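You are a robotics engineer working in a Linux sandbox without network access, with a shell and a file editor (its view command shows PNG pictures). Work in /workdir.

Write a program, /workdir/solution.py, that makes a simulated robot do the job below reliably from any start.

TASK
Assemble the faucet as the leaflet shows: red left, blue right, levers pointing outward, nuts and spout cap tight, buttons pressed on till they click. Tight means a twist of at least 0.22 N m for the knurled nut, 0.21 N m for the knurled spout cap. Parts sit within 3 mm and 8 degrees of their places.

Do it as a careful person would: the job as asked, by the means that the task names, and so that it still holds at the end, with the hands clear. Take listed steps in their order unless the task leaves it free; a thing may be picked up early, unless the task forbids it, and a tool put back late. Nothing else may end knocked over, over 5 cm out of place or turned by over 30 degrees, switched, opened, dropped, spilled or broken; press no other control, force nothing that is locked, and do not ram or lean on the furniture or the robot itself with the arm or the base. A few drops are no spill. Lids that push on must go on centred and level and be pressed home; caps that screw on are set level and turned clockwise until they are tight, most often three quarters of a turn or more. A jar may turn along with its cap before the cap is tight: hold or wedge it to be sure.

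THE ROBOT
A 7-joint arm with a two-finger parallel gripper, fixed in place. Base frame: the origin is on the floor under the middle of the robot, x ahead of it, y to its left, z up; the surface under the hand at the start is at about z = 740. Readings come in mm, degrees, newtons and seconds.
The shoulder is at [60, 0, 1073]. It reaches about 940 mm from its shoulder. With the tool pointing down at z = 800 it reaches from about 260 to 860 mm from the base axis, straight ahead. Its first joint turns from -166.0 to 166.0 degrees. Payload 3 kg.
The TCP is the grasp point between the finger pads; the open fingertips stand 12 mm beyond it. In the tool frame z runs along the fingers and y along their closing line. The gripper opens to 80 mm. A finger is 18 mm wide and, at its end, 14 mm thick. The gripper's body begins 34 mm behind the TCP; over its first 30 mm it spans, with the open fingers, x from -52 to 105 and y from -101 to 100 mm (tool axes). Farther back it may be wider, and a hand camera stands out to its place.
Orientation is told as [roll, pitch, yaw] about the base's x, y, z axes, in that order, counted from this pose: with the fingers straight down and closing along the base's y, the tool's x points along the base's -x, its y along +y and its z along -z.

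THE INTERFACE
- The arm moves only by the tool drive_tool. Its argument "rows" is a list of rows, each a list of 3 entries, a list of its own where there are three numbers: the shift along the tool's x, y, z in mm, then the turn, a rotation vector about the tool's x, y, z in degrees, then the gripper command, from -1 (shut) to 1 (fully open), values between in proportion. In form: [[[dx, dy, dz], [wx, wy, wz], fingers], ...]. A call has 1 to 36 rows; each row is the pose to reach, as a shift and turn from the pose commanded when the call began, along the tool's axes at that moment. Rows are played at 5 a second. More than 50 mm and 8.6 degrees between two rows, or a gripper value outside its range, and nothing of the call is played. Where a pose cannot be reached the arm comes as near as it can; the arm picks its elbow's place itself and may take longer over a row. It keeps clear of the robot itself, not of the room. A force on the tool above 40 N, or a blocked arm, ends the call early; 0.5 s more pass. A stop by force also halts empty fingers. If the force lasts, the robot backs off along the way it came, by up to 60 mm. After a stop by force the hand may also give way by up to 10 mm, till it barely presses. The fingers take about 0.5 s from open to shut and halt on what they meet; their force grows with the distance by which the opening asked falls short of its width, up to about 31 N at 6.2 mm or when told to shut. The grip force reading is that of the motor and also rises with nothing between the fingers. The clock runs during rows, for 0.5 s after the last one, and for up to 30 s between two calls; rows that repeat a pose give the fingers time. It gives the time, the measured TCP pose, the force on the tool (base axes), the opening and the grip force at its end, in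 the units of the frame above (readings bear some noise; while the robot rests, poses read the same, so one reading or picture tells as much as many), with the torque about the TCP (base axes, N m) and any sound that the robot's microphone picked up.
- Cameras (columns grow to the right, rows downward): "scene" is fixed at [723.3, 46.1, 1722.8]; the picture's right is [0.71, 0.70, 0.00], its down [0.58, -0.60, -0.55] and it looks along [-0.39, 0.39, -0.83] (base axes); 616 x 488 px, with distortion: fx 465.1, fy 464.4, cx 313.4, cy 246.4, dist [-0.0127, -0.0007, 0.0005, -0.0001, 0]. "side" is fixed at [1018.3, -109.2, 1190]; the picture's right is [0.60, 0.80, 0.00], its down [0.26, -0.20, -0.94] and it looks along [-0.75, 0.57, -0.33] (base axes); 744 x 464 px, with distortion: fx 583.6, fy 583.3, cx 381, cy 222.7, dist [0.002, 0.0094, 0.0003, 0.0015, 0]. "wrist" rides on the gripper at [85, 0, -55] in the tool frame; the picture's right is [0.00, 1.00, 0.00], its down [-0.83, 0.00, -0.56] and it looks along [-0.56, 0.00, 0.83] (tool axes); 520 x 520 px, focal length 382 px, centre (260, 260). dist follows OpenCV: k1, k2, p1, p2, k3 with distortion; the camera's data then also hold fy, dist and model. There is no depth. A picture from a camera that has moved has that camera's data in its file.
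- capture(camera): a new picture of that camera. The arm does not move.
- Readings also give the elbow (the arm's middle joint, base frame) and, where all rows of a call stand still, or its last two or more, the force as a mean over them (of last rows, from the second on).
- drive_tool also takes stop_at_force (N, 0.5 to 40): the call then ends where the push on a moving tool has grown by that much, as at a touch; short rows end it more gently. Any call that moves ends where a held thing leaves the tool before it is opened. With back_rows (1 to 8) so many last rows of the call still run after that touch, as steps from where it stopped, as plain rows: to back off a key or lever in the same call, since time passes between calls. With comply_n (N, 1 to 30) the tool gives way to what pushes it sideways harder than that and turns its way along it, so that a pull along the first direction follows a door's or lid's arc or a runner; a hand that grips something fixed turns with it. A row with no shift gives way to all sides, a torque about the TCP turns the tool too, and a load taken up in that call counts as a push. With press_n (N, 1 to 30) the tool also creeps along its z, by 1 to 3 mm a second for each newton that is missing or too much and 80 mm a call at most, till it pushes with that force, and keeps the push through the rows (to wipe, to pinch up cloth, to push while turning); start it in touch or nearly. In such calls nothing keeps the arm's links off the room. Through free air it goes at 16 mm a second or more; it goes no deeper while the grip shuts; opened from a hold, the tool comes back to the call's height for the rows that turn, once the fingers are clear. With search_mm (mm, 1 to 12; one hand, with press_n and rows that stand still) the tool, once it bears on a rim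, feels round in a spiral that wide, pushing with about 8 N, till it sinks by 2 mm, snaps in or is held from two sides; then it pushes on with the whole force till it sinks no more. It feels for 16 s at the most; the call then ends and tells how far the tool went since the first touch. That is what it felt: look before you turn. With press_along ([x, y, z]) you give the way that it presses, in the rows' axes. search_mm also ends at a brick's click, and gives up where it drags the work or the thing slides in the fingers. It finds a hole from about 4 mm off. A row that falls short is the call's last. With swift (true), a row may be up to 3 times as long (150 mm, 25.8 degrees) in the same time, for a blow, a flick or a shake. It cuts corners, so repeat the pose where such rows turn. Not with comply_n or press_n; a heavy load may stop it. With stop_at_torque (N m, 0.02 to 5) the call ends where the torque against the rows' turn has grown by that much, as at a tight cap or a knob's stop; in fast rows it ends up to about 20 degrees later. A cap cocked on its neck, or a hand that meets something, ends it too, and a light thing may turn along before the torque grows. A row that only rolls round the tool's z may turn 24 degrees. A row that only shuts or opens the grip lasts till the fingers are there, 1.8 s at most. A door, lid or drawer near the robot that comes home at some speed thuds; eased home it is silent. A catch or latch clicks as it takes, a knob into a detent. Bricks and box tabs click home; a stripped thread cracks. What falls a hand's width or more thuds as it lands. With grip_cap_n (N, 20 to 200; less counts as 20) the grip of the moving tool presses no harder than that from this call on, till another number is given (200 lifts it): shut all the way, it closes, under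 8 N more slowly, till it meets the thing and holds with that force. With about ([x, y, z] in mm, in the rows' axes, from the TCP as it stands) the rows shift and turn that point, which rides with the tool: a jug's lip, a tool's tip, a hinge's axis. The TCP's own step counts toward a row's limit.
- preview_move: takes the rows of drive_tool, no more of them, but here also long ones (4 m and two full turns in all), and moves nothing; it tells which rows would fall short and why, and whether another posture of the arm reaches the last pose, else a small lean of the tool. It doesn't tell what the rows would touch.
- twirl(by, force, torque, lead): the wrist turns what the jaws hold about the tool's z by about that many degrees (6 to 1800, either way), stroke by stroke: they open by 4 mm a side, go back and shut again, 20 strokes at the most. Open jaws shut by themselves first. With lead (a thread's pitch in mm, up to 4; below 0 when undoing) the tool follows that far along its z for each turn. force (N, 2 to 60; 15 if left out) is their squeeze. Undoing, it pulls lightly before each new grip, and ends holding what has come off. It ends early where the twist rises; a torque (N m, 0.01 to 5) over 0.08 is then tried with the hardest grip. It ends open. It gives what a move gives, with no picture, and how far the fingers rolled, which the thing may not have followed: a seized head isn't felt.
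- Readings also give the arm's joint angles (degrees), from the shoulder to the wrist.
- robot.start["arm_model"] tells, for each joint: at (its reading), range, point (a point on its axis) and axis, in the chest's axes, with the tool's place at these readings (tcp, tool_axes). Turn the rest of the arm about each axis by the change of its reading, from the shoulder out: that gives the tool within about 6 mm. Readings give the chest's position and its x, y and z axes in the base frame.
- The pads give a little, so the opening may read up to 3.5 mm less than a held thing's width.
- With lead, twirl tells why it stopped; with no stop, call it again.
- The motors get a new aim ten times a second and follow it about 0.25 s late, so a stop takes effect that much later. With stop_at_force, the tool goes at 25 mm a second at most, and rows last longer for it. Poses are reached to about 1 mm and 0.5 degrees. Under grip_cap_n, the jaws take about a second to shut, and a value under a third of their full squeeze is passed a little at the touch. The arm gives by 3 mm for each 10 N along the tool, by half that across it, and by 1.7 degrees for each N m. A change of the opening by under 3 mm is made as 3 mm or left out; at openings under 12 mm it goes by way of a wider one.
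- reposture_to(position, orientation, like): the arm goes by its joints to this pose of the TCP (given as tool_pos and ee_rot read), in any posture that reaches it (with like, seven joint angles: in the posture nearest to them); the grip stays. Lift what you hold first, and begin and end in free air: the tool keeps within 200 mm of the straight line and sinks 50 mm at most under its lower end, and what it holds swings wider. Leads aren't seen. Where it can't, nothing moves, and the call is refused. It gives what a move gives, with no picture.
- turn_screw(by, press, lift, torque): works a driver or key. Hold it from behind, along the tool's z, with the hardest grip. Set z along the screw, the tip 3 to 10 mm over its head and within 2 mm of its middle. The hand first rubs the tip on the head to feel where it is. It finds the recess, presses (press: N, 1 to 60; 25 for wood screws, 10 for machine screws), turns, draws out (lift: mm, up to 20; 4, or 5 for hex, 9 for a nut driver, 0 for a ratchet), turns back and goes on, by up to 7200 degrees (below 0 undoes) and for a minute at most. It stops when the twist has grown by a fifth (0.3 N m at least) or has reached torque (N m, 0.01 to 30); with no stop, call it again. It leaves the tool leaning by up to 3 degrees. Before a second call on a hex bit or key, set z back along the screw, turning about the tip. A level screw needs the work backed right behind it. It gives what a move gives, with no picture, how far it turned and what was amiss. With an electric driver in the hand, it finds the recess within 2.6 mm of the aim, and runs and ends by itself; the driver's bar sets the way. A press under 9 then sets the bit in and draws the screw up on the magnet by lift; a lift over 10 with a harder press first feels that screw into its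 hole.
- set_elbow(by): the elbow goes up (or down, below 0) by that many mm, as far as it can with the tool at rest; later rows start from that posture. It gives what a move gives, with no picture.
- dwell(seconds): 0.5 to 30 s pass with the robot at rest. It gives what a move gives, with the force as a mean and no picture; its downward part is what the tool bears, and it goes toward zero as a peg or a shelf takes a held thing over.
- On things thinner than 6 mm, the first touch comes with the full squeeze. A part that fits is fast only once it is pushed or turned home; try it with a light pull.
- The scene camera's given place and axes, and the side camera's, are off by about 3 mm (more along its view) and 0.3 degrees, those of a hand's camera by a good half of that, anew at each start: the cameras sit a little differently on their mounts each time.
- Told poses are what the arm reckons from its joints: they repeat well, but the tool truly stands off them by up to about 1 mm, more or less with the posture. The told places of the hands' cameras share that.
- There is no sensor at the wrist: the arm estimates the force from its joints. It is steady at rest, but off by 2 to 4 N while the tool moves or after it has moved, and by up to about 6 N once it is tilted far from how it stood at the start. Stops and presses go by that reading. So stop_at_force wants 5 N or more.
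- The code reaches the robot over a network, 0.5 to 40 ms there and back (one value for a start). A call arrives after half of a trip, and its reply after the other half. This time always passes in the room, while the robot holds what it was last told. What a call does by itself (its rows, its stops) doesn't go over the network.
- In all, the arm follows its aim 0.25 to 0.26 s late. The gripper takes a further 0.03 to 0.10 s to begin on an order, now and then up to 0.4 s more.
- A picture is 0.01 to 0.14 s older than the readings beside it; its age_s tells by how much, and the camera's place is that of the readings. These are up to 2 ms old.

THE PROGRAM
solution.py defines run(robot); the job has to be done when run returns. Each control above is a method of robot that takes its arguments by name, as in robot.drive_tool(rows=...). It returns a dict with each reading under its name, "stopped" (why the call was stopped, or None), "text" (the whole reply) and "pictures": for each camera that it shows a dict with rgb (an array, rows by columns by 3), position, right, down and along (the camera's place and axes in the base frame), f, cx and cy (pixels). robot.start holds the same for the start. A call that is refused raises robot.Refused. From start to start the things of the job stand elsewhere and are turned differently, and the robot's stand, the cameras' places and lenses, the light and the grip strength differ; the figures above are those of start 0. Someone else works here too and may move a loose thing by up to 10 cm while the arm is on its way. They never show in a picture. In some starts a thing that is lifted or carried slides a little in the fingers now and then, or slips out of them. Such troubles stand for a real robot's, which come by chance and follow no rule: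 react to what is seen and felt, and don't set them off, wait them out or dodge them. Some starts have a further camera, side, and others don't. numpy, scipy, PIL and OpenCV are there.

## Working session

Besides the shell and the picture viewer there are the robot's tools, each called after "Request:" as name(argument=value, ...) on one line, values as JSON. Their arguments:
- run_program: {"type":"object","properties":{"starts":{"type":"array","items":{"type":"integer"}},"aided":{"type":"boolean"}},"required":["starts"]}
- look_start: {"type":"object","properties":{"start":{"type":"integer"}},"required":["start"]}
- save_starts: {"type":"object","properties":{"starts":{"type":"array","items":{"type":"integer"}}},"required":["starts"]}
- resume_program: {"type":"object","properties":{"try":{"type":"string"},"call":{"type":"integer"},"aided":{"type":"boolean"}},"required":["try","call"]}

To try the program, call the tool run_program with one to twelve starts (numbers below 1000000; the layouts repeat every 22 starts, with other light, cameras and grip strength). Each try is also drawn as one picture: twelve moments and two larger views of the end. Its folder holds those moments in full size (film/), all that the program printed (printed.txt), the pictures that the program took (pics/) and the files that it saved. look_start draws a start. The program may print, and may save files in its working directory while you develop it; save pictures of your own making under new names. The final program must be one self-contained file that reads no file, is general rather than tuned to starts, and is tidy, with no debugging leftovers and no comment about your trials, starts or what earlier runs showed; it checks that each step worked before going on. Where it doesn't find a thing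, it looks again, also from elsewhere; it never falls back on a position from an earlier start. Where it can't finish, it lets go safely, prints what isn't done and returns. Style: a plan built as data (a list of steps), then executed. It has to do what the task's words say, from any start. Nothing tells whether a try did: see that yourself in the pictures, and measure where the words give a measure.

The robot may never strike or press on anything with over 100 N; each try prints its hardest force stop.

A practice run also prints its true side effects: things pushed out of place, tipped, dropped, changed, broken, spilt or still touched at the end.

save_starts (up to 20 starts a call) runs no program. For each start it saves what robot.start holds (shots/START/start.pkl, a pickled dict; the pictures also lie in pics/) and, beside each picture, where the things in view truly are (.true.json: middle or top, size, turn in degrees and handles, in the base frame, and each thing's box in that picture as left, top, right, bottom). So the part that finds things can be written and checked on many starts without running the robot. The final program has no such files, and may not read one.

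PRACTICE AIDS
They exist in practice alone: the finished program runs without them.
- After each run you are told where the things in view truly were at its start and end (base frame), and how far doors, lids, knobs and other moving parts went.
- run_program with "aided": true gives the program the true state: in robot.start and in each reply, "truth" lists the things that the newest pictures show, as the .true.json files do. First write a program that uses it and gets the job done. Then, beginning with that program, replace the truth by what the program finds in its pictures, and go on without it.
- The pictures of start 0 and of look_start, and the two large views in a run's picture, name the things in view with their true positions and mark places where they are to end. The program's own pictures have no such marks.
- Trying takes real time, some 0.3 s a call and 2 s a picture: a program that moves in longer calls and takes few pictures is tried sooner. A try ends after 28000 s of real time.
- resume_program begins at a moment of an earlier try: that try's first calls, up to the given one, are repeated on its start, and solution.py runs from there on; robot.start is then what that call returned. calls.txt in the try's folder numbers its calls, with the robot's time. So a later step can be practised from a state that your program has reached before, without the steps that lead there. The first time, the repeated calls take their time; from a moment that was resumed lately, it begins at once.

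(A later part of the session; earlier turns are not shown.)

```bash
cd /workdir; cat src/g_move.py src/h_survey.py src/i_grasp.py
```

```text
# ---------------------------------------------------------------------------- moving and looking

TALLEST_LOOSE = TABLE_Z + 90
MOST_STRAIN = 2.8


class Mover:
    """Takes the hand, and what it holds, from place to place without touching what is known."""

    def __init__(self, robot):
        self.arm = Arm(robot)
        self.deck = self.leaflet = self.work_area = None
        self.loose = []
        self.held = self.grip = None

    def things(self, but=None):
        return [thing for thing in (self.deck, self.leaflet, *self.loose) if thing not in (None, but, self.held)]

    def relief(self, margin, but=None, floor=TABLE_Z):
        return relief_of(tuple((thing, thing.pose.tobytes()) for thing in self.things(but)), margin, floor)

    def rise(self, poses, opening, margin, but=None, floor=TABLE_Z, load=(), tucked=False):
        """How far each pose has to rise for the arm to pass over the things, widened by the margin.

        Tucked fingers may be under the rim of the deck."""
        relief, fingers = self.relief(margin, but, floor), riding(poses, finger_skin(round(opening)))
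        depths = [relief.depth(fingers), relief.depth(riding(poses, BODY_SKIN)) + 2,
                  self.relief(22, but).depth(self.arm.link_points(poses)) + 5,
                  relief.depth(riding(poses, np.reshape(load, (-1, 3))))]
        if tucked:
            x, y, z = np.moveaxis(carry(inverse(self.deck.pose), fingers), -1, 0)
            depths[0][(abs(x) < 130) & (abs(y) > 22) & (abs(y - 6.5) < 53.5 + margin) & (z < -20)] = -1
        return np.concatenate(depths, 1).max(1)

    def routes(self, goal):
        """Ways to the goal, the easiest first, that turn as the last joint allows."""
        start, shoulder = self.arm.pose, self.arm.shoulder
        first, last = tool_angles(start), tool_angles(goal)
        swing = wrap(bearing(goal[:3, 3] - shoulder) - bearing(start[:3, 3] - shoulder))
        unwinding = self.arm.reading["joint angles"][6] - posture_for(shoulder, goal[None]).twist[0]
        last[0] = wrap(last[0], first[0] + swing + unwinding)
        count = int(max(np.linalg.norm(goal[:3, 3] - start[:3, 3]) / 32, np.abs(last - first).max() / 6)) + 2
        routes = []
        for ease in (0.0, 0.4, 0.8):
            route = []
            for share in np.linspace(0, 1, count):
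                origin = start[:3, 3] + share * (goal[:3, 3] - start[:3, 3])
                angles = first + share * (last - first)
                pull = ease * np.sin(np.pi * share)
                outward = (origin - shoulder) * [1, 1, 0]
                route.append(tool_frame(origin + pull * (540 * unit(outward) - outward),
                                        angles[0], *(1 - pull) * angles[1:]))
            routes.append(self.raised(np.array(route)))
        return sorted(routes, key=lambda poses: max(self.arm.strain(poses).max(), 0.5))

    def raised(self, route):
        """The route, as high as it has to be, with one rise and one fall."""
        load = carry(inverse(self.grip.grasp), self.held.shape.corners[::3]) if self.held else ()
        needed = route[:, 2, 3] + np.maximum(self.rise(route, self.arm.opening, 22, None, TALLEST_LOOSE, load) + 12, 0)
        route[:, 2, 3] = np.minimum(np.maximum.accumulate(needed), np.maximum.accumulate(needed[::-1])[::-1])
        route[:, 2, 3] = maximum_filter1d(route[:, 2, 3], 5)
        return route

    def way_to(self, goal, then=()):
        """Waypoints to the goal, if the arm can follow them and then the further poses."""
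        for route in self.routes(goal)[:2]:
            way = [route[0], *route, route[-1], goal]
            if self.arm.can_follow(way + list(then)):
                return way
        return None

    def go(self, way, step=45.0):
        stop = self.arm.follow(way, step=min(step, 36) if self.held else step)
        if stop:
            raise Trouble(f"the arm was stopped on its way: {stop}")

    def go_to_one_of(self, goals, then=lambda index: ()):
        """Goes to the first goal that the arm can reach, if need be from a fresh posture, and tells which."""
        for fresh in (False, True):
            if fresh and len(goals):
                self.refresh_posture(goals[0])
            for index, goal in enumerate(goals):
                way = self.way_to(goal, then(index))
                if way:
                    self.go(way)
                    return index
        return None

    def rise_to(self, height):
        self.arm.follow([shifted(self.arm.pose, max(height - self.arm.pose[2, 3], 0) * UP)], step=35)

    def refresh_posture(self, goal):
        """Goes by the joints to an easy pose, high up and facing the goal."""
        azimuth = float(np.clip(bearing(goal[:3, 3] - self.arm.shoulder), -100, 100))
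        self.rise_to(1120)
        origin = self.arm.shoulder + 460 * towards(azimuth) + 50 * UP
        self.arm.reposture(tool_frame(origin, azimuth), like=[azimuth, -10, 0, 110, 0, 80, -45])

    def viewpoints(self, target, distance, slants=(0, 12, 24, 36), liked=0.0, yaws=span(179, 15), but=None):
        """The easiest poses from which the wrist camera has the target in the middle of its picture."""
        choices = lattice(yaws, slants, (0, 50, 120))
        poses = np.array([tool_frame((0, 0, 0), yaw, CAMERA_SLANT - slant) for yaw, slant, _ in choices])
        cameras = poses @ self.arm.mount
        eyes = target - (distance + choices[:, 2:]) * cameras[:, :3, 2]
        poses[:, :3, 3] = eyes - cameras[:, :3, 3]
        strain = self.arm.strain(poses)
        twist = posture_for(self.arm.shoulder, poses).twist - self.arm.reading["joint angles"][6]
        cost = 3 * strain + abs(choices[:, 1] - liked) / 15 + abs(twist) / 120 + choices[:, 2] / 15
        free = np.flatnonzero((strain < 0.8) & (self.rise(poses, 80.0, 14) < -12))
        found = []
        for index in free[np.argsort(cost[free])]:
            around = target + lattice([-14, 14], [-14, 14], [0]) + 35 * unit(eyes[index] - target)
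            hidden = np.any([thing.shape.hides(thing.pose, eyes[index], around) for thing in self.things(but)]
                            or [[False]], 0)
            found.append((hidden.sum(), poses[index]))
            if sum(not hidden for hidden, _ in found) == 6:
                break
        return [pose for _, pose in sorted(found, key=by_mark)[:6]]

    def look(self, target, distance, **wishes):
        """A list of one view of the target, or of none where the hand cannot get a sight of it."""
        if self.go_to_one_of(self.viewpoints(target, distance, **wishes)) is None:
            return []
        if self.arm.opening < 78:
            self.arm.open(80)
        return [self.arm.photograph()]
class Surveyor(Mover):
    """Finds the deck, what stands round it, and the parts."""

    def find_deck(self):
        """From the fixed camera if it can; else it swings the arm and looks again, with the hand's too."""
        arm = self.arm
        views = [View(arm.robot.start["pictures"]["scene"])]
        heading = bearing(arm.pose[:3, 3])
        for swing in (-40, 40, -80, 80, 0):
            for view in views:
                for mark, guess in deck_guesses(view)[:2]:
                    if mark > 0.4 and self.confirm_deck(guess):
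                        return
            azimuth = np.clip(heading + swing, -110, 110)
            self.go_to_one_of([tool_frame(480 * towards(azimuth) + 1150 * UP, azimuth)])
            views = [arm.photograph(), arm.fixed_view()]
        raise Trouble("the deck was not found")

    def confirm_deck(self, guess):
        views = self.look(guess[:3, 3], 400)
        mark, pose = sweep(DECK, yawed(guess, span(4, 1)), views, level_shifts(30, 1.5))
        if mark >= 0.3:
            self.deck = Thing("deck", fit(DECK, pose, views, [3, 3, 0, 0, 0, 1]))
        return mark >= 0.3

    def find_leaflet(self):
        for attempt in range(3):
            views = [self.arm.fixed_view()]
            mark, pose = find_leaflet(self.deck.pose, views)
            if mark < 0.35:
                views = self.look(carry(self.deck.pose, [100 * (attempt - 1), 220, 0]), 480, liked=20)
                mark, pose = find_leaflet(self.deck.pose, views)
            if mark >= 0.35:
                self.leaflet = Thing("leaflet", pose)
                return

    def calibrate(self):
        """Looks at the deck from all round, near and far, to place both it and the wrist camera."""
        deck, views = self.deck.pose, []
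        for turn, x, distance, slant in ((-90, -102, 180, 34), (-90, 0, 300, 0), (0, 102, 180, 34), (0, -102, 190, 5),
                                         (90, -102, 180, 34), (90, 102, 190, 5), (180, 102, 180, 34),
                                         (180, 0, 300, 10)):
            views += self.look(carry(deck, [x, -10, 13]), distance, slants=(slant, 20), liked=slant,
                               yaws=bearing(deck[:3, 3]) + turn + span(30, 10), but=self.deck)
        deck, self.arm.mount = fit_deck_and_mount(deck, self.arm.mount, views)
        self.deck.put(frame(deck[:3, 3], bearing(deck[:3, 0])))
        if marks_of(DECK, self.deck.pose, views)[0] < 0.5:
            raise Trouble("the pictures of the deck do not agree")

    def missing(self):
        counts = {kind: count - sum(thing.kind == kind for thing in self.loose) for kind, count in COUNTS.items()}
        return {kind: count for kind, count in counts.items() if count > 0}

    def table_cells(self, views, middles):
        covers = [carry(self.deck.pose, DECK_TOP)]
        covers += [carry(self.leaflet.pose, LEAFLET.corners)] if self.leaflet else []
        return busy_cells(middles, [view.without(covers) for view in views])

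    def overviews(self):
        """Views of the whole table and the spots to search in them; then with more views from other places."""
        views = []
        for front, back, first in ((-150, 130, 450), (-90, 80, 360)):
            row = np.arange(-first, first + 1, 180)
            for x, y in [(x, front) for x in row] + [(x, back) for x in row[::-1]]:
                views += self.look(carry(self.deck.pose, [x, y, -DECK_HEIGHT]), 400, slants=(0, 12, 24, 36, 48))
            yield views, carry(self.deck.pose, lattice(span(650, CELL), span(360, CELL), [-DECK_HEIGHT]))

    def survey(self):
        """Searches the table for the things that are not accounted for."""
        for views, middles in self.overviews():
            cells = self.table_cells(views, middles)
            for kind, count in self.missing().items():
                self.loose += [thing for _, thing in search(kind, count, cells, views, self.things())]
            for tray in [thing for thing in self.loose if thing.kind == "tray" and "rod" in self.missing()]:
                rod = Thing("rod", tray.pose @ frame(6 * UP), LOOSE)
                if self.recognise(rod, self.close_views(rod)):
                    self.loose.append(rod)
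            if not self.missing():
                return

    def take_stock(self):
        self.find_deck()
        self.find_leaflet()
        self.calibrate()
        self.survey()
        middles = np.array([thing.middle[:2] for thing in self.things()], np.float32)
        self.work_area = cv2.convexHull(middles)

    def search_rounds(self, spot):
        """Views and the spots to search in them: round one place, then everywhere."""
        target, views = spot + self.relief(0).depth(spot) * UP, []
        for turn, slant in ((0, 0), (-80, 28), (80, 28)):
            views += self.look(target, 290, slants=(0, 14, 28, 42), liked=slant,
                               yaws=bearing(spot) + turn + span(60, 15))
        yield views, spot + level_shifts(150, CELL)
        yield from self.overviews()

    def sightings(self, kind, views, middles):
        """What may be a part of that kind, the likeliest first."""
        found = search(kind, 2, self.table_cells(views, middles), views, self.things())
        found = [(mark + USUAL, thing) for mark, thing in found] #TUMBLE
        chosen = []
        for mark, thing in sorted(found, key=by_mark, reverse=True):
            if mark >= FAINT and len(chosen) < 3 and not any(overlap(thing, other) for other in chosen):
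                chosen.append(thing)
        return chosen

    def hunt(self, part):
        """Finds a part that is not where it was."""
        self.loose.remove(part)
        try:
            for views, middles in self.search_rounds(part.middle * [1, 1, 0] + TABLE_Z * UP):
                for thing in self.sightings(part.kind, views, middles):
                    self.loose.append(thing)
                    real = self.recognise(thing, self.close_views(thing))
                    self.loose.remove(thing)
                    if real:
                        part.put(thing.pose)
                        part.doubt = thing.doubt
                        return
        finally:
            self.loose.append(part)
        raise Trouble(f"the {part.kind} was not found")

    def close_views(self, part):
        """One view from close by; two from different sides where the part's height is in doubt."""
        views = self.look(part.middle, 170, liked=18, but=part)
        if views and part.doubt == LOOSE:
            aside = tool_angles(self.arm.pose)[0] + np.outer([1, -1], range(60, 150, 15)).ravel()
            views += self.look(part.middle, 170, slants=(24, 36, 48), liked=36, yaws=aside, but=part)
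        return views

    def recognise(self, part, views):
        """Whether the views show the part at about its place. If so its pose is bettered."""
        others = self.things(part)
        angles = span(9, 3) if any(part.doubt[3:]) else [0]
        _, pose = sweep(part.shape, yawed(part.pose, angles), views, level_shifts(6, 0.75), others)
        pose = fit(part.shape, pose, views, part.doubt, others, reaches=(6, 4, 3, 2, 1.5, 1.5))
        mark = marks_of(part.shape, pose, views, others=others)[0]
        if mark >= FAINT:
            part.put(pose)
        return mark >= FAINT
# ------------------------------------------------------------------------------------- grasping

# A way to take a part: the TCP and the ends of the lines that the pads touch, as (x, z) in the part's
# frame; the hand's yaws there and its rolls about the first line; the width between the pads; a cost;
# and the angles by which the closing pads may swing the part round on the table.
Pinch = namedtuple("Pinch", "at lines yaws rolls width cost swings", defaults=[0.0, (0,)])
MAKESHIFT = 3.0


def upright_pinch(z, low, high, width, yaws=(0,), cost=0.0):
    return Pinch((0, z), [((0, low), (0, high))], yaws, [0], width, cost)


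CARTRIDGE_PINCHES = [upright_pinch(67, 52, 72, 8, (0, 90)), upright_pinch(50, 31, 52, 12.5, range(0, 180, 15), 1.0)]
PINCHES = {
    "ring": [upright_pinch(4.5, 0.5, 7.6, 54)],
    "nut": [upright_pinch(20, 1, 19, 41)],
    "bell": [upright_pinch(26, 1, 24, 48.5)],
    "lever": [upright_pinch(15, 1, 16.7, 27, (0, 180)),
              upright_pinch(15, 1, 16.7, 27, [yaw + more for yaw in (0, 180) for more in span(66, 6) if more], 0.3),
              Pinch((22.5, 14), [((0, 2), (0, 16)), ((53, 8), (53, 14))],
                    [yaw + more for yaw in (90, 270) for more in span(15, 5)], [0], 72, MAKESHIFT),
              Pinch((45, 13), [((38, 11), (53, 11))], (0, 180), [0], 10.5, MAKESHIFT, span(45, 15)),
              Pinch((33, 13), [((28, 11), (41, 11))], (0, 180), [0], 9.5, MAKESHIFT, span(45, 15))],
    "spout": [Pinch((31, 31), [((24, 25.3), (38, 30))], (0, 180), (0, -12, 12, -24, 24), 20.5),
              Pinch((0, 37), [((0, 6), (0, 44))], (0, 180), span(45, 15), 37, 0.8),
              Pinch((101, 45), [((99, 49), (108, 33))], (0, 180), (-90, 90), 18, MAKESHIFT)],
    "cap": [upright_pinch(13, 1, 13, 30)],
    "rod": [upright_pinch(83, 74, 83, 14)],
    "red cartridge": CARTRIDGE_PINCHES, "blue cartridge": CARTRIDGE_PINCHES,
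    "red button": [upright_pinch(6, 1, 9.7, 19)], "blue button": [upright_pinch(6, 1, 9.7, 19)],
}
SLACK, FINGER_GAP = 12.0, 1.2

# Ways to leave with a part: a rise, then a pull along the hand's heading together with a change of its lean.
EXITS = [(0, 0, 0), *[(0, pull, 0) for pull in (15, -15, 30, -30)], *lattice([24], (12, -12), (10, -10))]

Grip = namedtuple("Grip", "cost tool grasp width opening exit", defaults=[EXITS[0]])


def symmetries(kind):
    """The turns that leave a part looking the same."""
    step = 360 if kind in ("lever", "spout") else 180 if "cartridge" in kind else 10
    return np.array([frame(yaw=yaw) for yaw in range(0, 360, step)])


def grips_on(part, pinch, raises):
    """Ways to take the part as it lies, in groups that hold it alike."""
    at = np.array([pinch.at[0], 0, pinch.at[1]])
    ends = np.insert(np.array(pinch.lines, float), 1, 0, axis=2)
    lines, lengths = np.linspace(ends[:, 0], ends[:, 1], 20), np.linalg.norm(ends[:, 1] - ends[:, 0], axis=1)
    for yaw, pitch, roll, swing in lattice(pinch.yaws, range(-180, 180, 5), pinch.rolls, pinch.swings):
        grasp = turned(tool_frame(at, yaw, pitch), roll * unit(ends[0, 1] - ends[0, 0]), ends[0, 0])
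        poses = turned(part.pose, swing * UP, carry(part.pose, at)) @ symmetries(part.kind)
        ups = (poses @ grasp)[:, 2, :3]
        usable = (ups[:, 2] < -0.38) & (abs(ups[:, 1]) < min(abs(ups[:, 1]).min() + 0.06, 0.45))
        while usable.any():
            alike = usable & (np.linalg.norm(ups - ups[usable.argmax()], axis=1) < 0.06)
            usable &= ~alike
            tool, opening = poses[alike][0] @ grasp, min(pinch.width + SLACK + abs(swing) / 2, 80)
            lift = max(part.low[2] + FINGER_GAP - carry(tool, finger_skin(opening))[:, 2].min(), 0)
            for aside, higher in lattice((0, -3.5, 3.5, -6.5, 6.5), raises):
                shift = (lift + higher) * UP + aside * unit(np.cross(tool[:3, 1], UP))
                moved = grasp @ frame((shift - (shift @ tool[:3, 1]) * tool[:3, 1]) @ tool[:3, :3])
                x, _, z = np.moveaxis(carry(inverse(moved), lines), -1, 0)
                touch = (np.mean((abs(x) < 8.5) & (z > -7) & (z < 11.7), 0) * lengths).min()
                if touch >= 3.4:
                    cost = (tilt_of(tool @ FINGERS_DOWN) / 70 + 2 * abs(tool[2, 1]) + abs(swing) / 40
                            + (aside / 5) ** 2 + higher / 8 + 2 / touch)
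                    yield Grip(pinch.cost + cost, poses[alike] @ moved, moved, pinch.width, opening)


def fouls(shape, grasp, width):
    """Whether more than the pads would touch the part."""
    points = carry(grasp, np.vstack([finger_skin(width + 3.5, 2.5), BODY_SKIN + 1.5 * UP]))
    points = points[np.linalg.norm(points - shape.middle, axis=1) < shape.radius + 1]
    return any((solid.distance(points) < 0.4).any() for solid in shape.solids)


def backed(tool, length):
    """The pose so much higher up that the pads stay in their planes."""
    return shifted(tool, length * unit(UP - tool[2, 1] * tool[:3, 1]))


def way_out(tool, rise, pull, lean):
    """The poses of an exit; from the last one the way up is free."""
    raised, heading = shifted(tool, rise * UP), unit(np.cross(tool[:3, 1], UP))
    return np.array([shifted(turned(raised, share * lean * tool[:3, 1], raised[:3, 3]), share * pull * heading)
                     for share in (0, 0.5, 1)])


def grasp_in(view, shape, grasp):
    """The grasp that the view shows, if that clearly differs from the one expected."""
    tool, down = view.tool, backed(view.tool, -1)[:3, 3] - view.tool[:3, 3]
    taken, pivot = tool @ inverse(grasp), tool.copy()
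    pivot[:3, :3] = np.column_stack([np.cross(tool[:3, 1], down), tool[:3, 1], down])
    best = marks_of(shape, fit(shape, taken, [view], (0.03, 0.3, 0.05, 0.1, 0.2, 0.1), pivot=pivot), [view])[0]
    for angles, better in (([0], 0.1), ([angle for angle in span(24, 3) if abs(angle) > 3], 0.2)):
        swung = [turned(taken, angle * tool[:3, 1], tool[:3, 3]) for angle in angles]
        pose = sweep(shape, swung, [view], np.outer(np.arange(-2, 14, 0.5), down))[1]
        pose = fit(shape, pose, [view], (0.03, 0.3, 0.5, 0.1, 0.2 if len(angles) == 1 else 1, 0.1), pivot=pivot)
        mark = marks_of(shape, pose, [view])[0]
        if mark > max(best + better, 0.4):
            best, grasp = mark, inverse(pose) @ tool
    return grasp
```

```bash
cd /workdir; cat src/j_handle.py src/k_job.py src/l_run.py
```

```text
class Handler(Surveyor):
    """Picks parts up and sets them down."""

    def effort(self, poses, opening, but=None, drop=0.0, tucked=False):
        """What it costs to stand at each pose, or up to drop above it, and how far above that is."""
        lifts = np.maximum(self.rise(poses, opening, 3, but, tucked=tucked), 0)
        costs = np.full(len(poses), np.inf)
        free = lifts <= drop
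        if free.any():
            poses = np.array([shifted(pose, lift * UP) for pose, lift in zip(poses[free], lifts[free])])
            strain = self.arm.strain(poses)
            cramped = sum(self.rise(poses, opening, margin, but, tucked=tucked) > 6 for margin in (7, 13))
            costs[free] = np.where(strain > MOST_STRAIN, np.inf, 3 * strain + 0.4 * cramped + 0.04 * lifts[free])
        return costs, lifts

    def releases(self, part, grip, goals, drop):
        """Costs and poses of the hand for letting go of the part at or just over a goal, the easiest first."""
        tools = np.reshape([goal @ symmetries(part.kind) @ grip.grasp for goal in goals], (-1, 4, 4))
        tools = tools[tools[:, 2, 2] < -0.3]
        costs, lifts = self.effort(tools, grip.width + 8, part, drop) if len(tools) else ([], [])
        return [(costs[k], shifted(tools[k], lifts[k] * UP)) for k in np.argsort(costs) if np.isfinite(costs[k])]

    def approaches(self, part, group, near_deck):
        """The grips of a group that are in the clear: from above, or from the side under the deck's rim."""
        tools = group.tool[self.rise(group.tool, group.opening, 3, part, tucked=near_deck) <= 0]
        load = carry(inverse(group.grasp), part.shape.corners[::2])
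        rim = relief_of(((self.deck, self.deck.pose.tobytes()),), 2, 0)
        exits = [way for way in EXITS if part.high[2] + way[0] < self.deck.pose[2, 3] - 20] if near_deck else []
        for way in (exits or EXITS[:1]) if len(tools) else ():
            costs = self.effort(tools, group.opening, part, tucked=any(way))[0] + abs(way[1]) / 50 + way[0] / 80
            costs += abs(posture_for(self.arm.shoulder, tools).twist - self.arm.reading["joint angles"][6]) / 600
            for failed in part.failed_grips:
                costs += 2.5 * (np.linalg.norm((tools - failed)[:, :3] * [30, 30, 30, 1], axis=(1, 2)) < 12)
            paths = np.array([way_out(tool, *way) for tool in tools])
            if near_deck:
                costs += 3 * np.maximum(self.arm.strain(paths[:, -1]) - self.arm.strain(tools), 0)
                costs[rim.depth(riding(paths[:, -1], load)).max(1) > 0] = np.inf
            for k in [k for k in np.argsort(costs) if np.isfinite(costs[k])][:4]:
                if not any(way) or (self.rise(paths[k, -1:], group.opening, 1)[0] <= 0 and
                                    self.rise(paths[k, 1:], group.opening, 1, tucked=True).max() <= 0):
                    yield group._replace(cost=group.cost + costs[k], tool=tools[k], exit=way)

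    def grips_for(self, part, goals, drop, makeshift=False):
        """Unlike grips with which the part can be both taken and put at a goal, the easiest first."""
        groups = [group for pinch in PINCHES[part.kind] if makeshift or pinch.cost < MAKESHIFT
                  for group in grips_on(part, pinch, (0, 4, 7.5) if makeshift else [0])]
        if not groups:
            return []
        near_deck = part.low[2] < TABLE_Z + 5 and Relief([self.deck], 45, 0).depth(part.middle) > 0
        strains = self.arm.strain(np.concatenate([group.tool for group in groups]))
        strains = np.minimum.reduceat(strains, np.cumsum([0] + [len(group.tool) for group in groups[:-1]]))
        found = []
        for least, group in sorted(((group.cost + 3 * strain, group) for group, strain in zip(groups, strains)
                                    if strain <= MOST_STRAIN), key=by_mark):
            if least > min((grip.cost for grip in found), default=np.inf) + (0 if len(found) > 8 else 1.5):
                break
            grips = list(self.approaches(part, group, near_deck))
            if grips and not (fouls(part.shape, group.grasp, group.width) or
                              fouls(part.shape, inverse(part.pose) @ group.tool[0], group.opening - 6)):
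                for cost, _ in self.releases(part, group, goals, drop)[:1]:
                    found += [grip._replace(cost=grip.cost + cost) for grip in grips]
        chosen = []
        for grip in sorted(found, key=by_mark):
            if len(chosen) < 8 and all(np.linalg.norm(difference(grip.tool, other.tool)[1]) > 9 for other in chosen):
                chosen.append(grip)
        return chosen

    def inspect(self, part):
        """Views of the part from close by; it is looked for if it is no longer there."""
        for _ in range(3):
            views = self.close_views(part)
            if not views or self.recognise(part, views):
                return views
            self.hunt(part)
        raise Trouble(f"the {part.kind} is not where it seemed to be")

    def pick(self, part, views, grips):
        """Takes the part with the first of the grips that the arm can reach. Tells whether there was one."""
        arm = self.arm
        ways = [[*way_out(grip.tool, *grip.exit)[::-1], grip.tool] for grip in grips]
        hovers = [shifted(way[0], max(part.high[2] + 30 - way[0][2, 3], 42) * UP) for way in ways]
        index = self.go_to_one_of(hovers, lambda index: ways[index])
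        if index is None:
            return False
        grip, before = grips[index], part.pose
        arm.open(max(grip.opening, 50))
        close = arm.photograph()
        if not self.recognise(part, [close]):
            raise Trouble(f"the {part.kind} is gone from under the hand")
        if np.linalg.norm(part.pose[:3, 3] - before[:3, 3]) > 4:
            raise Trouble(f"the {part.kind} has moved")
        part.put(fit(part.shape, part.pose, [close, *views], part.doubt, self.things(part)))
        tool = part.pose @ inverse(before) @ grip.tool
        arm.fingers = grip.opening / 40 - 1
        raised, _, outer = way_out(tool, *grip.exit)
        self.go([backed(outer, max(part.high[2] - outer[2, 3], 0) + 17)] * 2)
        stop = arm.follow([outer, raised, tool], step=4, stop_at_force=8)
        if stop and np.linalg.norm(arm.pose[:3, 3] - tool[:3, 3]) > 2.5:
            part.failed_grips.append(grip.tool)
            raise Trouble(f"the fingers met something on their way to the {part.kind}")
        if not stop:
            arm.settle(tool, 0.8)
        arm.open(0)
        shift, turn = difference(tool, arm.pose)
        self.held = part
        self.grip = grip._replace(grasp=nudged(grip.grasp, np.append(shift, turn) * [1, 0, 1, 0, 1, 0]))
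        self.feel_load()
        raised, _, outer = way_out(shifted(arm.pose, 4 * UP), *grip.exit)
        self.go([raised, outer, shifted(outer, 21 * UP)], step=12)
        self.go([shifted(arm.pose, 25 * UP)])
        return True

    def feel_load(self):
        if not -4 < self.arm.opening - self.grip.width < 2.5:
            raise Trouble(f"the fingers stand at {self.arm.opening:.0f} mm, so they do not hold the {self.held.kind}")

    def check_grasp(self):
        """Sees whether the part has slid down or swung round in the fingers."""
        view = self.arm.photograph()
        self.feel_load()
        self.grip = self.grip._replace(grasp=grasp_in(view, self.held.shape, self.grip.grasp))

    def held_pose(self, tool=None):
        return (self.arm.pose if tool is None else tool) @ inverse(self.grip.grasp)

    def let_go(self):
        arm = self.arm
        self.held.put(self.held_pose())
        self.held = None
        arm.open(self.grip.width + 8)
        arm.follow([backed(arm.pose, 10), backed(arm.pose, 28), shifted(backed(arm.pose, 28), 12 * UP)])

    def bring(self, goals, entry, drop):
        """Takes the held part to just above the height of entry. Gives the hand's pose for letting go."""
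        part = self.held
        releases = [pose for _, pose in self.releases(part, self.grip, goals, drop)[:6]]
        heights = [entry - carry(self.held_pose(pose), part.shape.corners)[:, 2].min() for pose in releases]
        index = self.go_to_one_of([shifted(pose, (height + 17) * UP) for pose, height in zip(releases, heights)],
                                  lambda index: [releases[index]])
        if index is None:
            raise Trouble(f"the {part.kind} cannot be put there as it is held")
        meant = self.held_pose(releases[index])
        self.check_grasp()
        release = meant @ self.grip.grasp
        self.arm.settle(shifted(release, (heights[index] + 7) * UP))
        return release

    def lower(self, release):
        """Goes down to the pose, by feel. Tells how far above it the hand was held up."""
        stop = self.arm.follow([shifted(release, -0.5 * UP)], step=3, stop_at_force=7)
        self.feel_load()
        return self.arm.pose[2, 3] - release[2, 3] if stop else 0.0

    def free_spots(self, part):
        """Open places on the table, between the things that stand on it, at an easy reach."""
        spots = carry(self.deck.pose, lattice(span(450, 25), span(250, 25), [-DECK_HEIGHT]))
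        spots = spots[[cv2.pointPolygonTest(self.work_area, tuple(spot[:2]), True) > 25 for spot in spots]]
        room = sum(self.relief(margin, part).depth(spots) < 1 for margin in (45, 70, 100, 130))
        cost = abs(np.linalg.norm((spots - self.arm.shoulder)[:, :2], axis=1) - 560) / 60 - room
        chosen = []
        for k in np.argsort(cost):
            if room[k] and len(chosen) < 3 and all(np.linalg.norm(spots[k] - spot) > 80 for spot in chosen):
                chosen.append(spots[k])
        return chosen

    def resting_poses(self, part, rest):
        """Poses for the part, resting like that at the open places, clear of the other things."""
        yaws = [0] if len(symmetries(part.kind)) > 2 and tilt_of(rest) < 5 else range(0, 360, 45)
        poses = [frame(spot, yaw) @ rest for spot in self.free_spots(part) for yaw in yaws]
        relief = self.relief(15, part, 0)
        return [pose for pose in poses if relief.depth(carry(pose, part.shape.corners)).max() < 0][:16]

    def put_down(self, goals, doubt):
        part = self.held
        below = np.vstack([carry(goal, part.shape.corners) for goal in goals]) * [1, 1, 0]
        self.lower(self.bring(goals, self.relief(0).depth(below).max(), 2.0))
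        self.let_go()
        part.doubt = doubt

    def set_aside(self):
        """Puts the held part at an open place, or else back where it came from."""
        part = self.held
        for rest, doubt in rests_of(part.kind):
            goals = self.resting_poses(part, rest)
            if self.releases(part, self.grip, goals, 2.0):
                return self.put_down(goals, doubt)
        return self.put_down([part.pose], part.doubt or LOOSE)
# ------------------------------------------------------------------------------------- the job

# A part's place in the deck's frame: x, y and yaw; the heights of its underside where it comes onto
# what carries it, where it rests, and where it ends once it is fastened; and how it is fastened.
Step = namedtuple("Step", "name kind x y yaw entry rest home fasten")
LEFT, RIGHT = -VALVE_X, VALVE_X
PLAN = [
    Step("left base ring", "ring", LEFT, 0, 0, 26, 0, 0, None),
    Step("middle base ring", "ring", 0, 0, 0, 68, 0, 0, None),
    Step("right base ring", "ring", RIGHT, 0, 0, 26, 0, 0, None),
    Step("red cartridge", "red cartridge", LEFT, 0, 90, 26, 2, 2, None),
    Step("blue cartridge", "blue cartridge", RIGHT, 0, 90, 26, 2, 2, None),
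    Step("left nut", "nut", LEFT, 0, 0, 82, 20, 16, "wind"),
    Step("right nut", "nut", RIGHT, 0, 0, 82, 20, 16, "wind"),
    Step("left bell cover", "bell", LEFT, 0, 0, 82, 9, 9, None),
    Step("right bell cover", "bell", RIGHT, 0, 0, 82, 9, 9, None),
    Step("left lever", "lever", LEFT, 0, 180, 82, 56, 56, None),
    Step("right lever", "lever", RIGHT, 0, 0, 82, 56, 56, None),
    Step("red button", "red button", LEFT, 0, 0, 82, 76, 74.5, "press"),
    Step("blue button", "blue button", RIGHT, 0, 0, 82, 76, 74.5, "press"),
    Step("spout", "spout", 0, 0, -90, 68, 9, 9, None),
    Step("spout cap", "cap", 0, 0, 0, 68, 61, 55, "twirl"),
    Step("lift rod", "rod", 0, 35, 0, 50, -21, -21, None),
]
ATTEMPTS = 5
EASY = 4.5
NUT_TRAVEL = 1100
CLEAR_HEIGHT = TABLE_Z + 300


def drop_for(step):
    """How far the part may slide down by itself: what carries it has to guide it all the way."""
    return float(np.clip(step.entry - step.rest - 20, 0.5, 25))


class Fitter(Handler):
    """Carries out the steps of the plan."""

    def seat(self, step, height):
        return self.deck.pose @ frame((step.x, step.y, height), step.yaw)

    def carry_out(self, step):
        part = self.choose(step.kind, self.seat(step, step.home)[:3, 3])
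        for _ in range(ATTEMPTS):
            try:
                if not (part.seated or part.doubt or self.find_on_seat(part, step)):
                    self.hunt(part)
                if not part.seated:
                    self.take(part, step)
                    self.insert(part, step)
                if step.fasten:
                    getattr(self, step.fasten)(part, step)
                self.confirm(part, step)
                return
            except Trouble as trouble:
                print(f"{step.name}: {trouble}")
                self.recover()
        raise Trouble(f"{ATTEMPTS} attempts failed")

    def choose(self, kind, near):
        for again in (False, True):
            if again:
                self.survey()
            parts = [part for part in self.loose if part.kind == kind and not part.seated]
            if parts:
                return min(parts, key=lambda part: np.linalg.norm(part.middle - near))
        raise Trouble(f"no {kind} was found")

    def recover(self):
        """Leaves the hand empty and in the clear."""
        arm, part = self.arm, self.held
        if part:
            try:
                self.feel_load()
                self.rise_to(arm.pose[2, 3] + 25)
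                self.set_aside()
                return
            except Trouble:
                part.put(self.held_pose())
                self.held = part.doubt = None
                arm.open(self.grip.opening)
        self.rise_to(arm.pose[2, 3] + 40)

    def staging(self, part, seats, drop):
        """Grips and goals for putting the part where, and as, it can be taken for its seat; and its doubt there."""
        best = np.inf, [], [], None
        for rank, (rest, doubt) in enumerate(rests_of(part.kind)):
            if best[0] > 8:
                poses = self.resting_poses(part, rest)
                goals = [pose for pose in poses if any(
                    grip.cost < EASY - 1 for grip in self.grips_for(Thing(part.kind, pose), seats, drop))] or poses
                grips = self.grips_for(part, goals, 2.0, makeshift=True)
                if grips and grips[0].cost + 5 * rank < best[0]:
                    best = grips[0].cost + 5 * rank, grips, goals, doubt
        return best[1:]

    def take(self, part, step):
        """Picks the part up for its seat. Where no grip serves for both, it is first put elsewhere."""
        seats, drop = [self.seat(step, step.rest)], drop_for(step)
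        for _ in range(4):
            views = self.inspect(part)
            grips = self.grips_for(part, seats, drop)
            if self.pick(part, views, [grip for grip in grips if grip.cost < EASY]):
                return
            moves, goals, doubt = self.staging(part, seats, drop)
            if grips and (not moves or moves[0].cost > grips[0].cost - 1) and self.pick(part, views, grips):
                return
            if not self.pick(part, views, moves):
                break
            self.put_down(goals, doubt)
        raise Trouble(f"there is no way to take the {part.kind}")

    def insert(self, part, step):
        self.arm.heard = ""
        release = self.bring([self.seat(step, step.rest)], self.seat(step, step.entry)[2, 3], drop_for(step))
        short = self.lower(release)
        if short > 2.5:
            self.arm.push(8, search_mm=4)
            short = self.lower(release) if self.arm.pose[2, 3] > release[2, 3] + 2.5 else 0
        if short > min(10, step.entry - step.rest - 2):
            raise Trouble(f"the {part.kind} sticks {short:.0f} mm above its seat")
        self.let_go()
        part.put(self.seat(step, step.rest))
        part.seated, part.doubt = short <= 2.5, None
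        if not (part.seated or self.find_on_seat(part, step, GLIMPSED) and part.seated):
            raise Trouble(f"the {part.kind} has not gone down onto its seat")

    def confirm(self, part, step):
        """Looks whether the part is where it belongs. One that was felt to come fast need not show clearly."""
        home = self.seat(step, step.home)
        if self.find_on_seat(part, step, GLIMPSED):
            if not part.seated or part.pose[2, 3] - home[2, 3] > 2.8:
                raise Trouble(f"the {part.kind} is askew or stands too high")
        elif not step.fasten:
            part.seated, part.doubt = False, None
            raise Trouble(f"the {part.kind} is not on its seat")
        part.put(home)

    def find_on_seat(self, part, step, least=CLEAR):
        """Whether the part shows on what is to carry it. If so it is noted whether it is down on its seat."""
        shape, home, others = part.shape, self.seat(step, step.home), self.things(part)
        if np.linalg.norm((part.pose - home)[:2, 3]) > 60:
            return False
        keyed = len(symmetries(part.kind)) < 3
        poses = [pose for height in np.arange(step.home - 1, step.entry + 3)
                 for pose in yawed(self.seat(step, height), span(3 * keyed, 3))]
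        target, views = carry(home, [0, 0, shape.corners[:, 2].max() - 5]), []
        for slant, turns in ((38, span(179, 15)), (30, span(30, 15)), (30, 180 + span(30, 15))):
            views += self.look(target, 145, slants=(slant - 4, slant + 7), liked=slant,
                               yaws=bearing(self.deck.pose[:3, 0]) + turns, but=part)
            _, pose = sweep(shape, poses, views, level_shifts(0.8, 0.8), others, rough=0)
            pose = fit(shape, pose, views, (0.15, 0.15, 1.5, 1, 1, 2 * keyed), others)
            mark, (shift, turn) = marks_of(shape, pose, views, others=others)[0], difference(home, pose)
            if mark >= CLEAR and shift[2] < 2 and np.linalg.norm(turn) < 4:
                break
        if mark < (least if shift[2] < 2.8 else max(least, 0.4)):
            return False
        part.put(pose)
        part.seated = shift[2] < step.rest - step.home + 2.8 and np.linalg.norm(turn) < 6
        part.doubt = (1, 1, 2, 2, 2, 4 * keyed)
        return True

    def feel_seated(self, part, opening):
        if abs(self.arm.opening - opening) > 5:
            part.seated, part.doubt = False, None
            self.arm.open(opening + 10)
            raise Trouble(f"the fingers do not feel the {part.kind} on its seat")

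    def stand_over(self, point, opening, part):
        """Brings the hand, fingers down, to 25 mm over the point. Gives its pose at the point."""
        poses = np.array([tool_frame(point, yaw) for yaw in range(0, 360, 15)])
        costs = self.effort(poses, opening, part)[0] + abs(posture_for(self.arm.shoulder, poses).twist + 45) / 100
        poses = [poses[k] for k in np.argsort(costs)[:4] if np.isfinite(costs[k])]
        self.arm.open(opening)
        index = self.go_to_one_of([shifted(pose, 25 * UP) for pose in poses], lambda index: [poses[index]])
        if index is None:
            raise Trouble(f"the arm cannot reach the {part.kind}")
        return poses[index]

    def press(self, part, step):
        """Presses a button on with the shut fingertips until it clicks."""
        arm = self.arm
        if "snap" not in arm.heard:
            pose = self.stand_over(self.seat(step, step.rest + 12 + FINGER_TIP)[:3, 3], 0, part)
            arm.settle(shifted(pose, 5 * UP))
            arm.follow([shifted(pose, -1.0 * UP)], step=2, stop_at_force=6)
            for force in (12, 20, 28):
                if "snap" not in arm.heard:
                    arm.push(force)
            self.rise_to(arm.pose[2, 3] + 25)
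        if "snap" not in arm.heard:
            raise Trouble(f"the {part.kind} did not click")

    def twirl(self, part, step):
        """Screws the cap down from above."""
        arm = self.arm
        pose = self.stand_over(self.seat(step, step.rest + 14.5)[:3, 3], 42, part)
        arm.follow([pose], step=4, stop_at_force=8)
        arm.settle(pose)
        for _ in range(4):
            stop = arm.twirl(by=1500, force=15, torque=0.35, lead=1.5)
            if "torque" in (stop or ""):
                break
        self.feel_seated(part, PINCHES[part.kind][0].width + 15)
        self.rise_to(arm.pose[2, 3] + 30)
        if "torque" not in (stop or ""):
            raise Trouble("the cap did not come tight")

    def stroke_for(self, part, centre):
        """The longest easy clockwise arc of the leaning hand round the nut."""
        poses = np.array([tool_frame(centre, yaw, 45) for yaw in range(720, 0, -10)])
        costs = self.effort(poses, 54, part)[0]
        jumps = np.abs(np.diff(posture_for(self.arm.shoulder, poses).twist)) > 90
        arcs = [(costs[k:k + length].mean() + 12 / length, k, length) for length in (13, 11, 9, 7, 5, 3)
                for k in range(36) if not jumps[k:k + length - 1].any()]
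        return [poses[k:k + length] for cost, k, length in sorted(arcs)[:6] if np.isfinite(cost)]

    def wind(self, part, step):
        """Screws a nut down stroke by stroke, with the hand leaning past the stem."""
        arm = self.arm
        arcs = self.stroke_for(part, self.seat(step, 31)[:3, 3])
        arm.open(54)
        index = self.go_to_one_of([shifted(arc[0], 45 * UP) for arc in arcs], lambda index: arcs[index])
        if index is None:
            raise Trouble("there is no room to turn the nut")
        arc, stops = arcs[index], 0
        arm.follow([arc[0]], step=4, stop_at_force=8)
        for _ in range(NUT_TRAVEL // (10 * len(arc) - 10) + 10):
            arm.settle(arc[0], 0.8)
            arm.open(0)
            self.feel_seated(part, PINCHES[part.kind][0].width)
            nearly = part.wound + 10 * len(arc) > NUT_TRAVEL - 60
            stop = arm.follow(arc[1:4] if stops else arc[1:], turn=1.7 if stops else 3.4 if nearly else 5.1,
                              stop_at_torque=0.3)
            stops = stops + 1 if "torque" in (stop or "") else 0
            if stops == 1:
                arm.follow([turned(arm.pose, -5 * UP, arc[0][:3, 3])], turn=2.5)
            turn = wrap(tool_angles(arc[0])[0] - tool_angles(arm.pose)[0])
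            part.wound += turn
            arm.open(54)
            tight = stops >= (2 if part.wound > NUT_TRAVEL - 60 else 4)
            if tight:
                break
            arm.follow(arc[:max(round(turn / 10), 1)][::-1])
        self.rise_to(arm.pose[2, 3] + 45)
        if not tight:
            raise Trouble("the nut did not come tight")
def run(robot):
    fitter, steps = Fitter(robot), list(PLAN)
    try:
        fitter.take_stock()
        while steps:
            fitter.carry_out(steps[0])
            print(f"{steps.pop(0).name}: done")
    except (Trouble, robot.Refused) as trouble:
        print(f"Stopped: {trouble}. Not done: {', '.join(step.name for step in steps)}.")
        fitter.recover()
    fitter.rise_to(CLEAR_HEIGHT)
```

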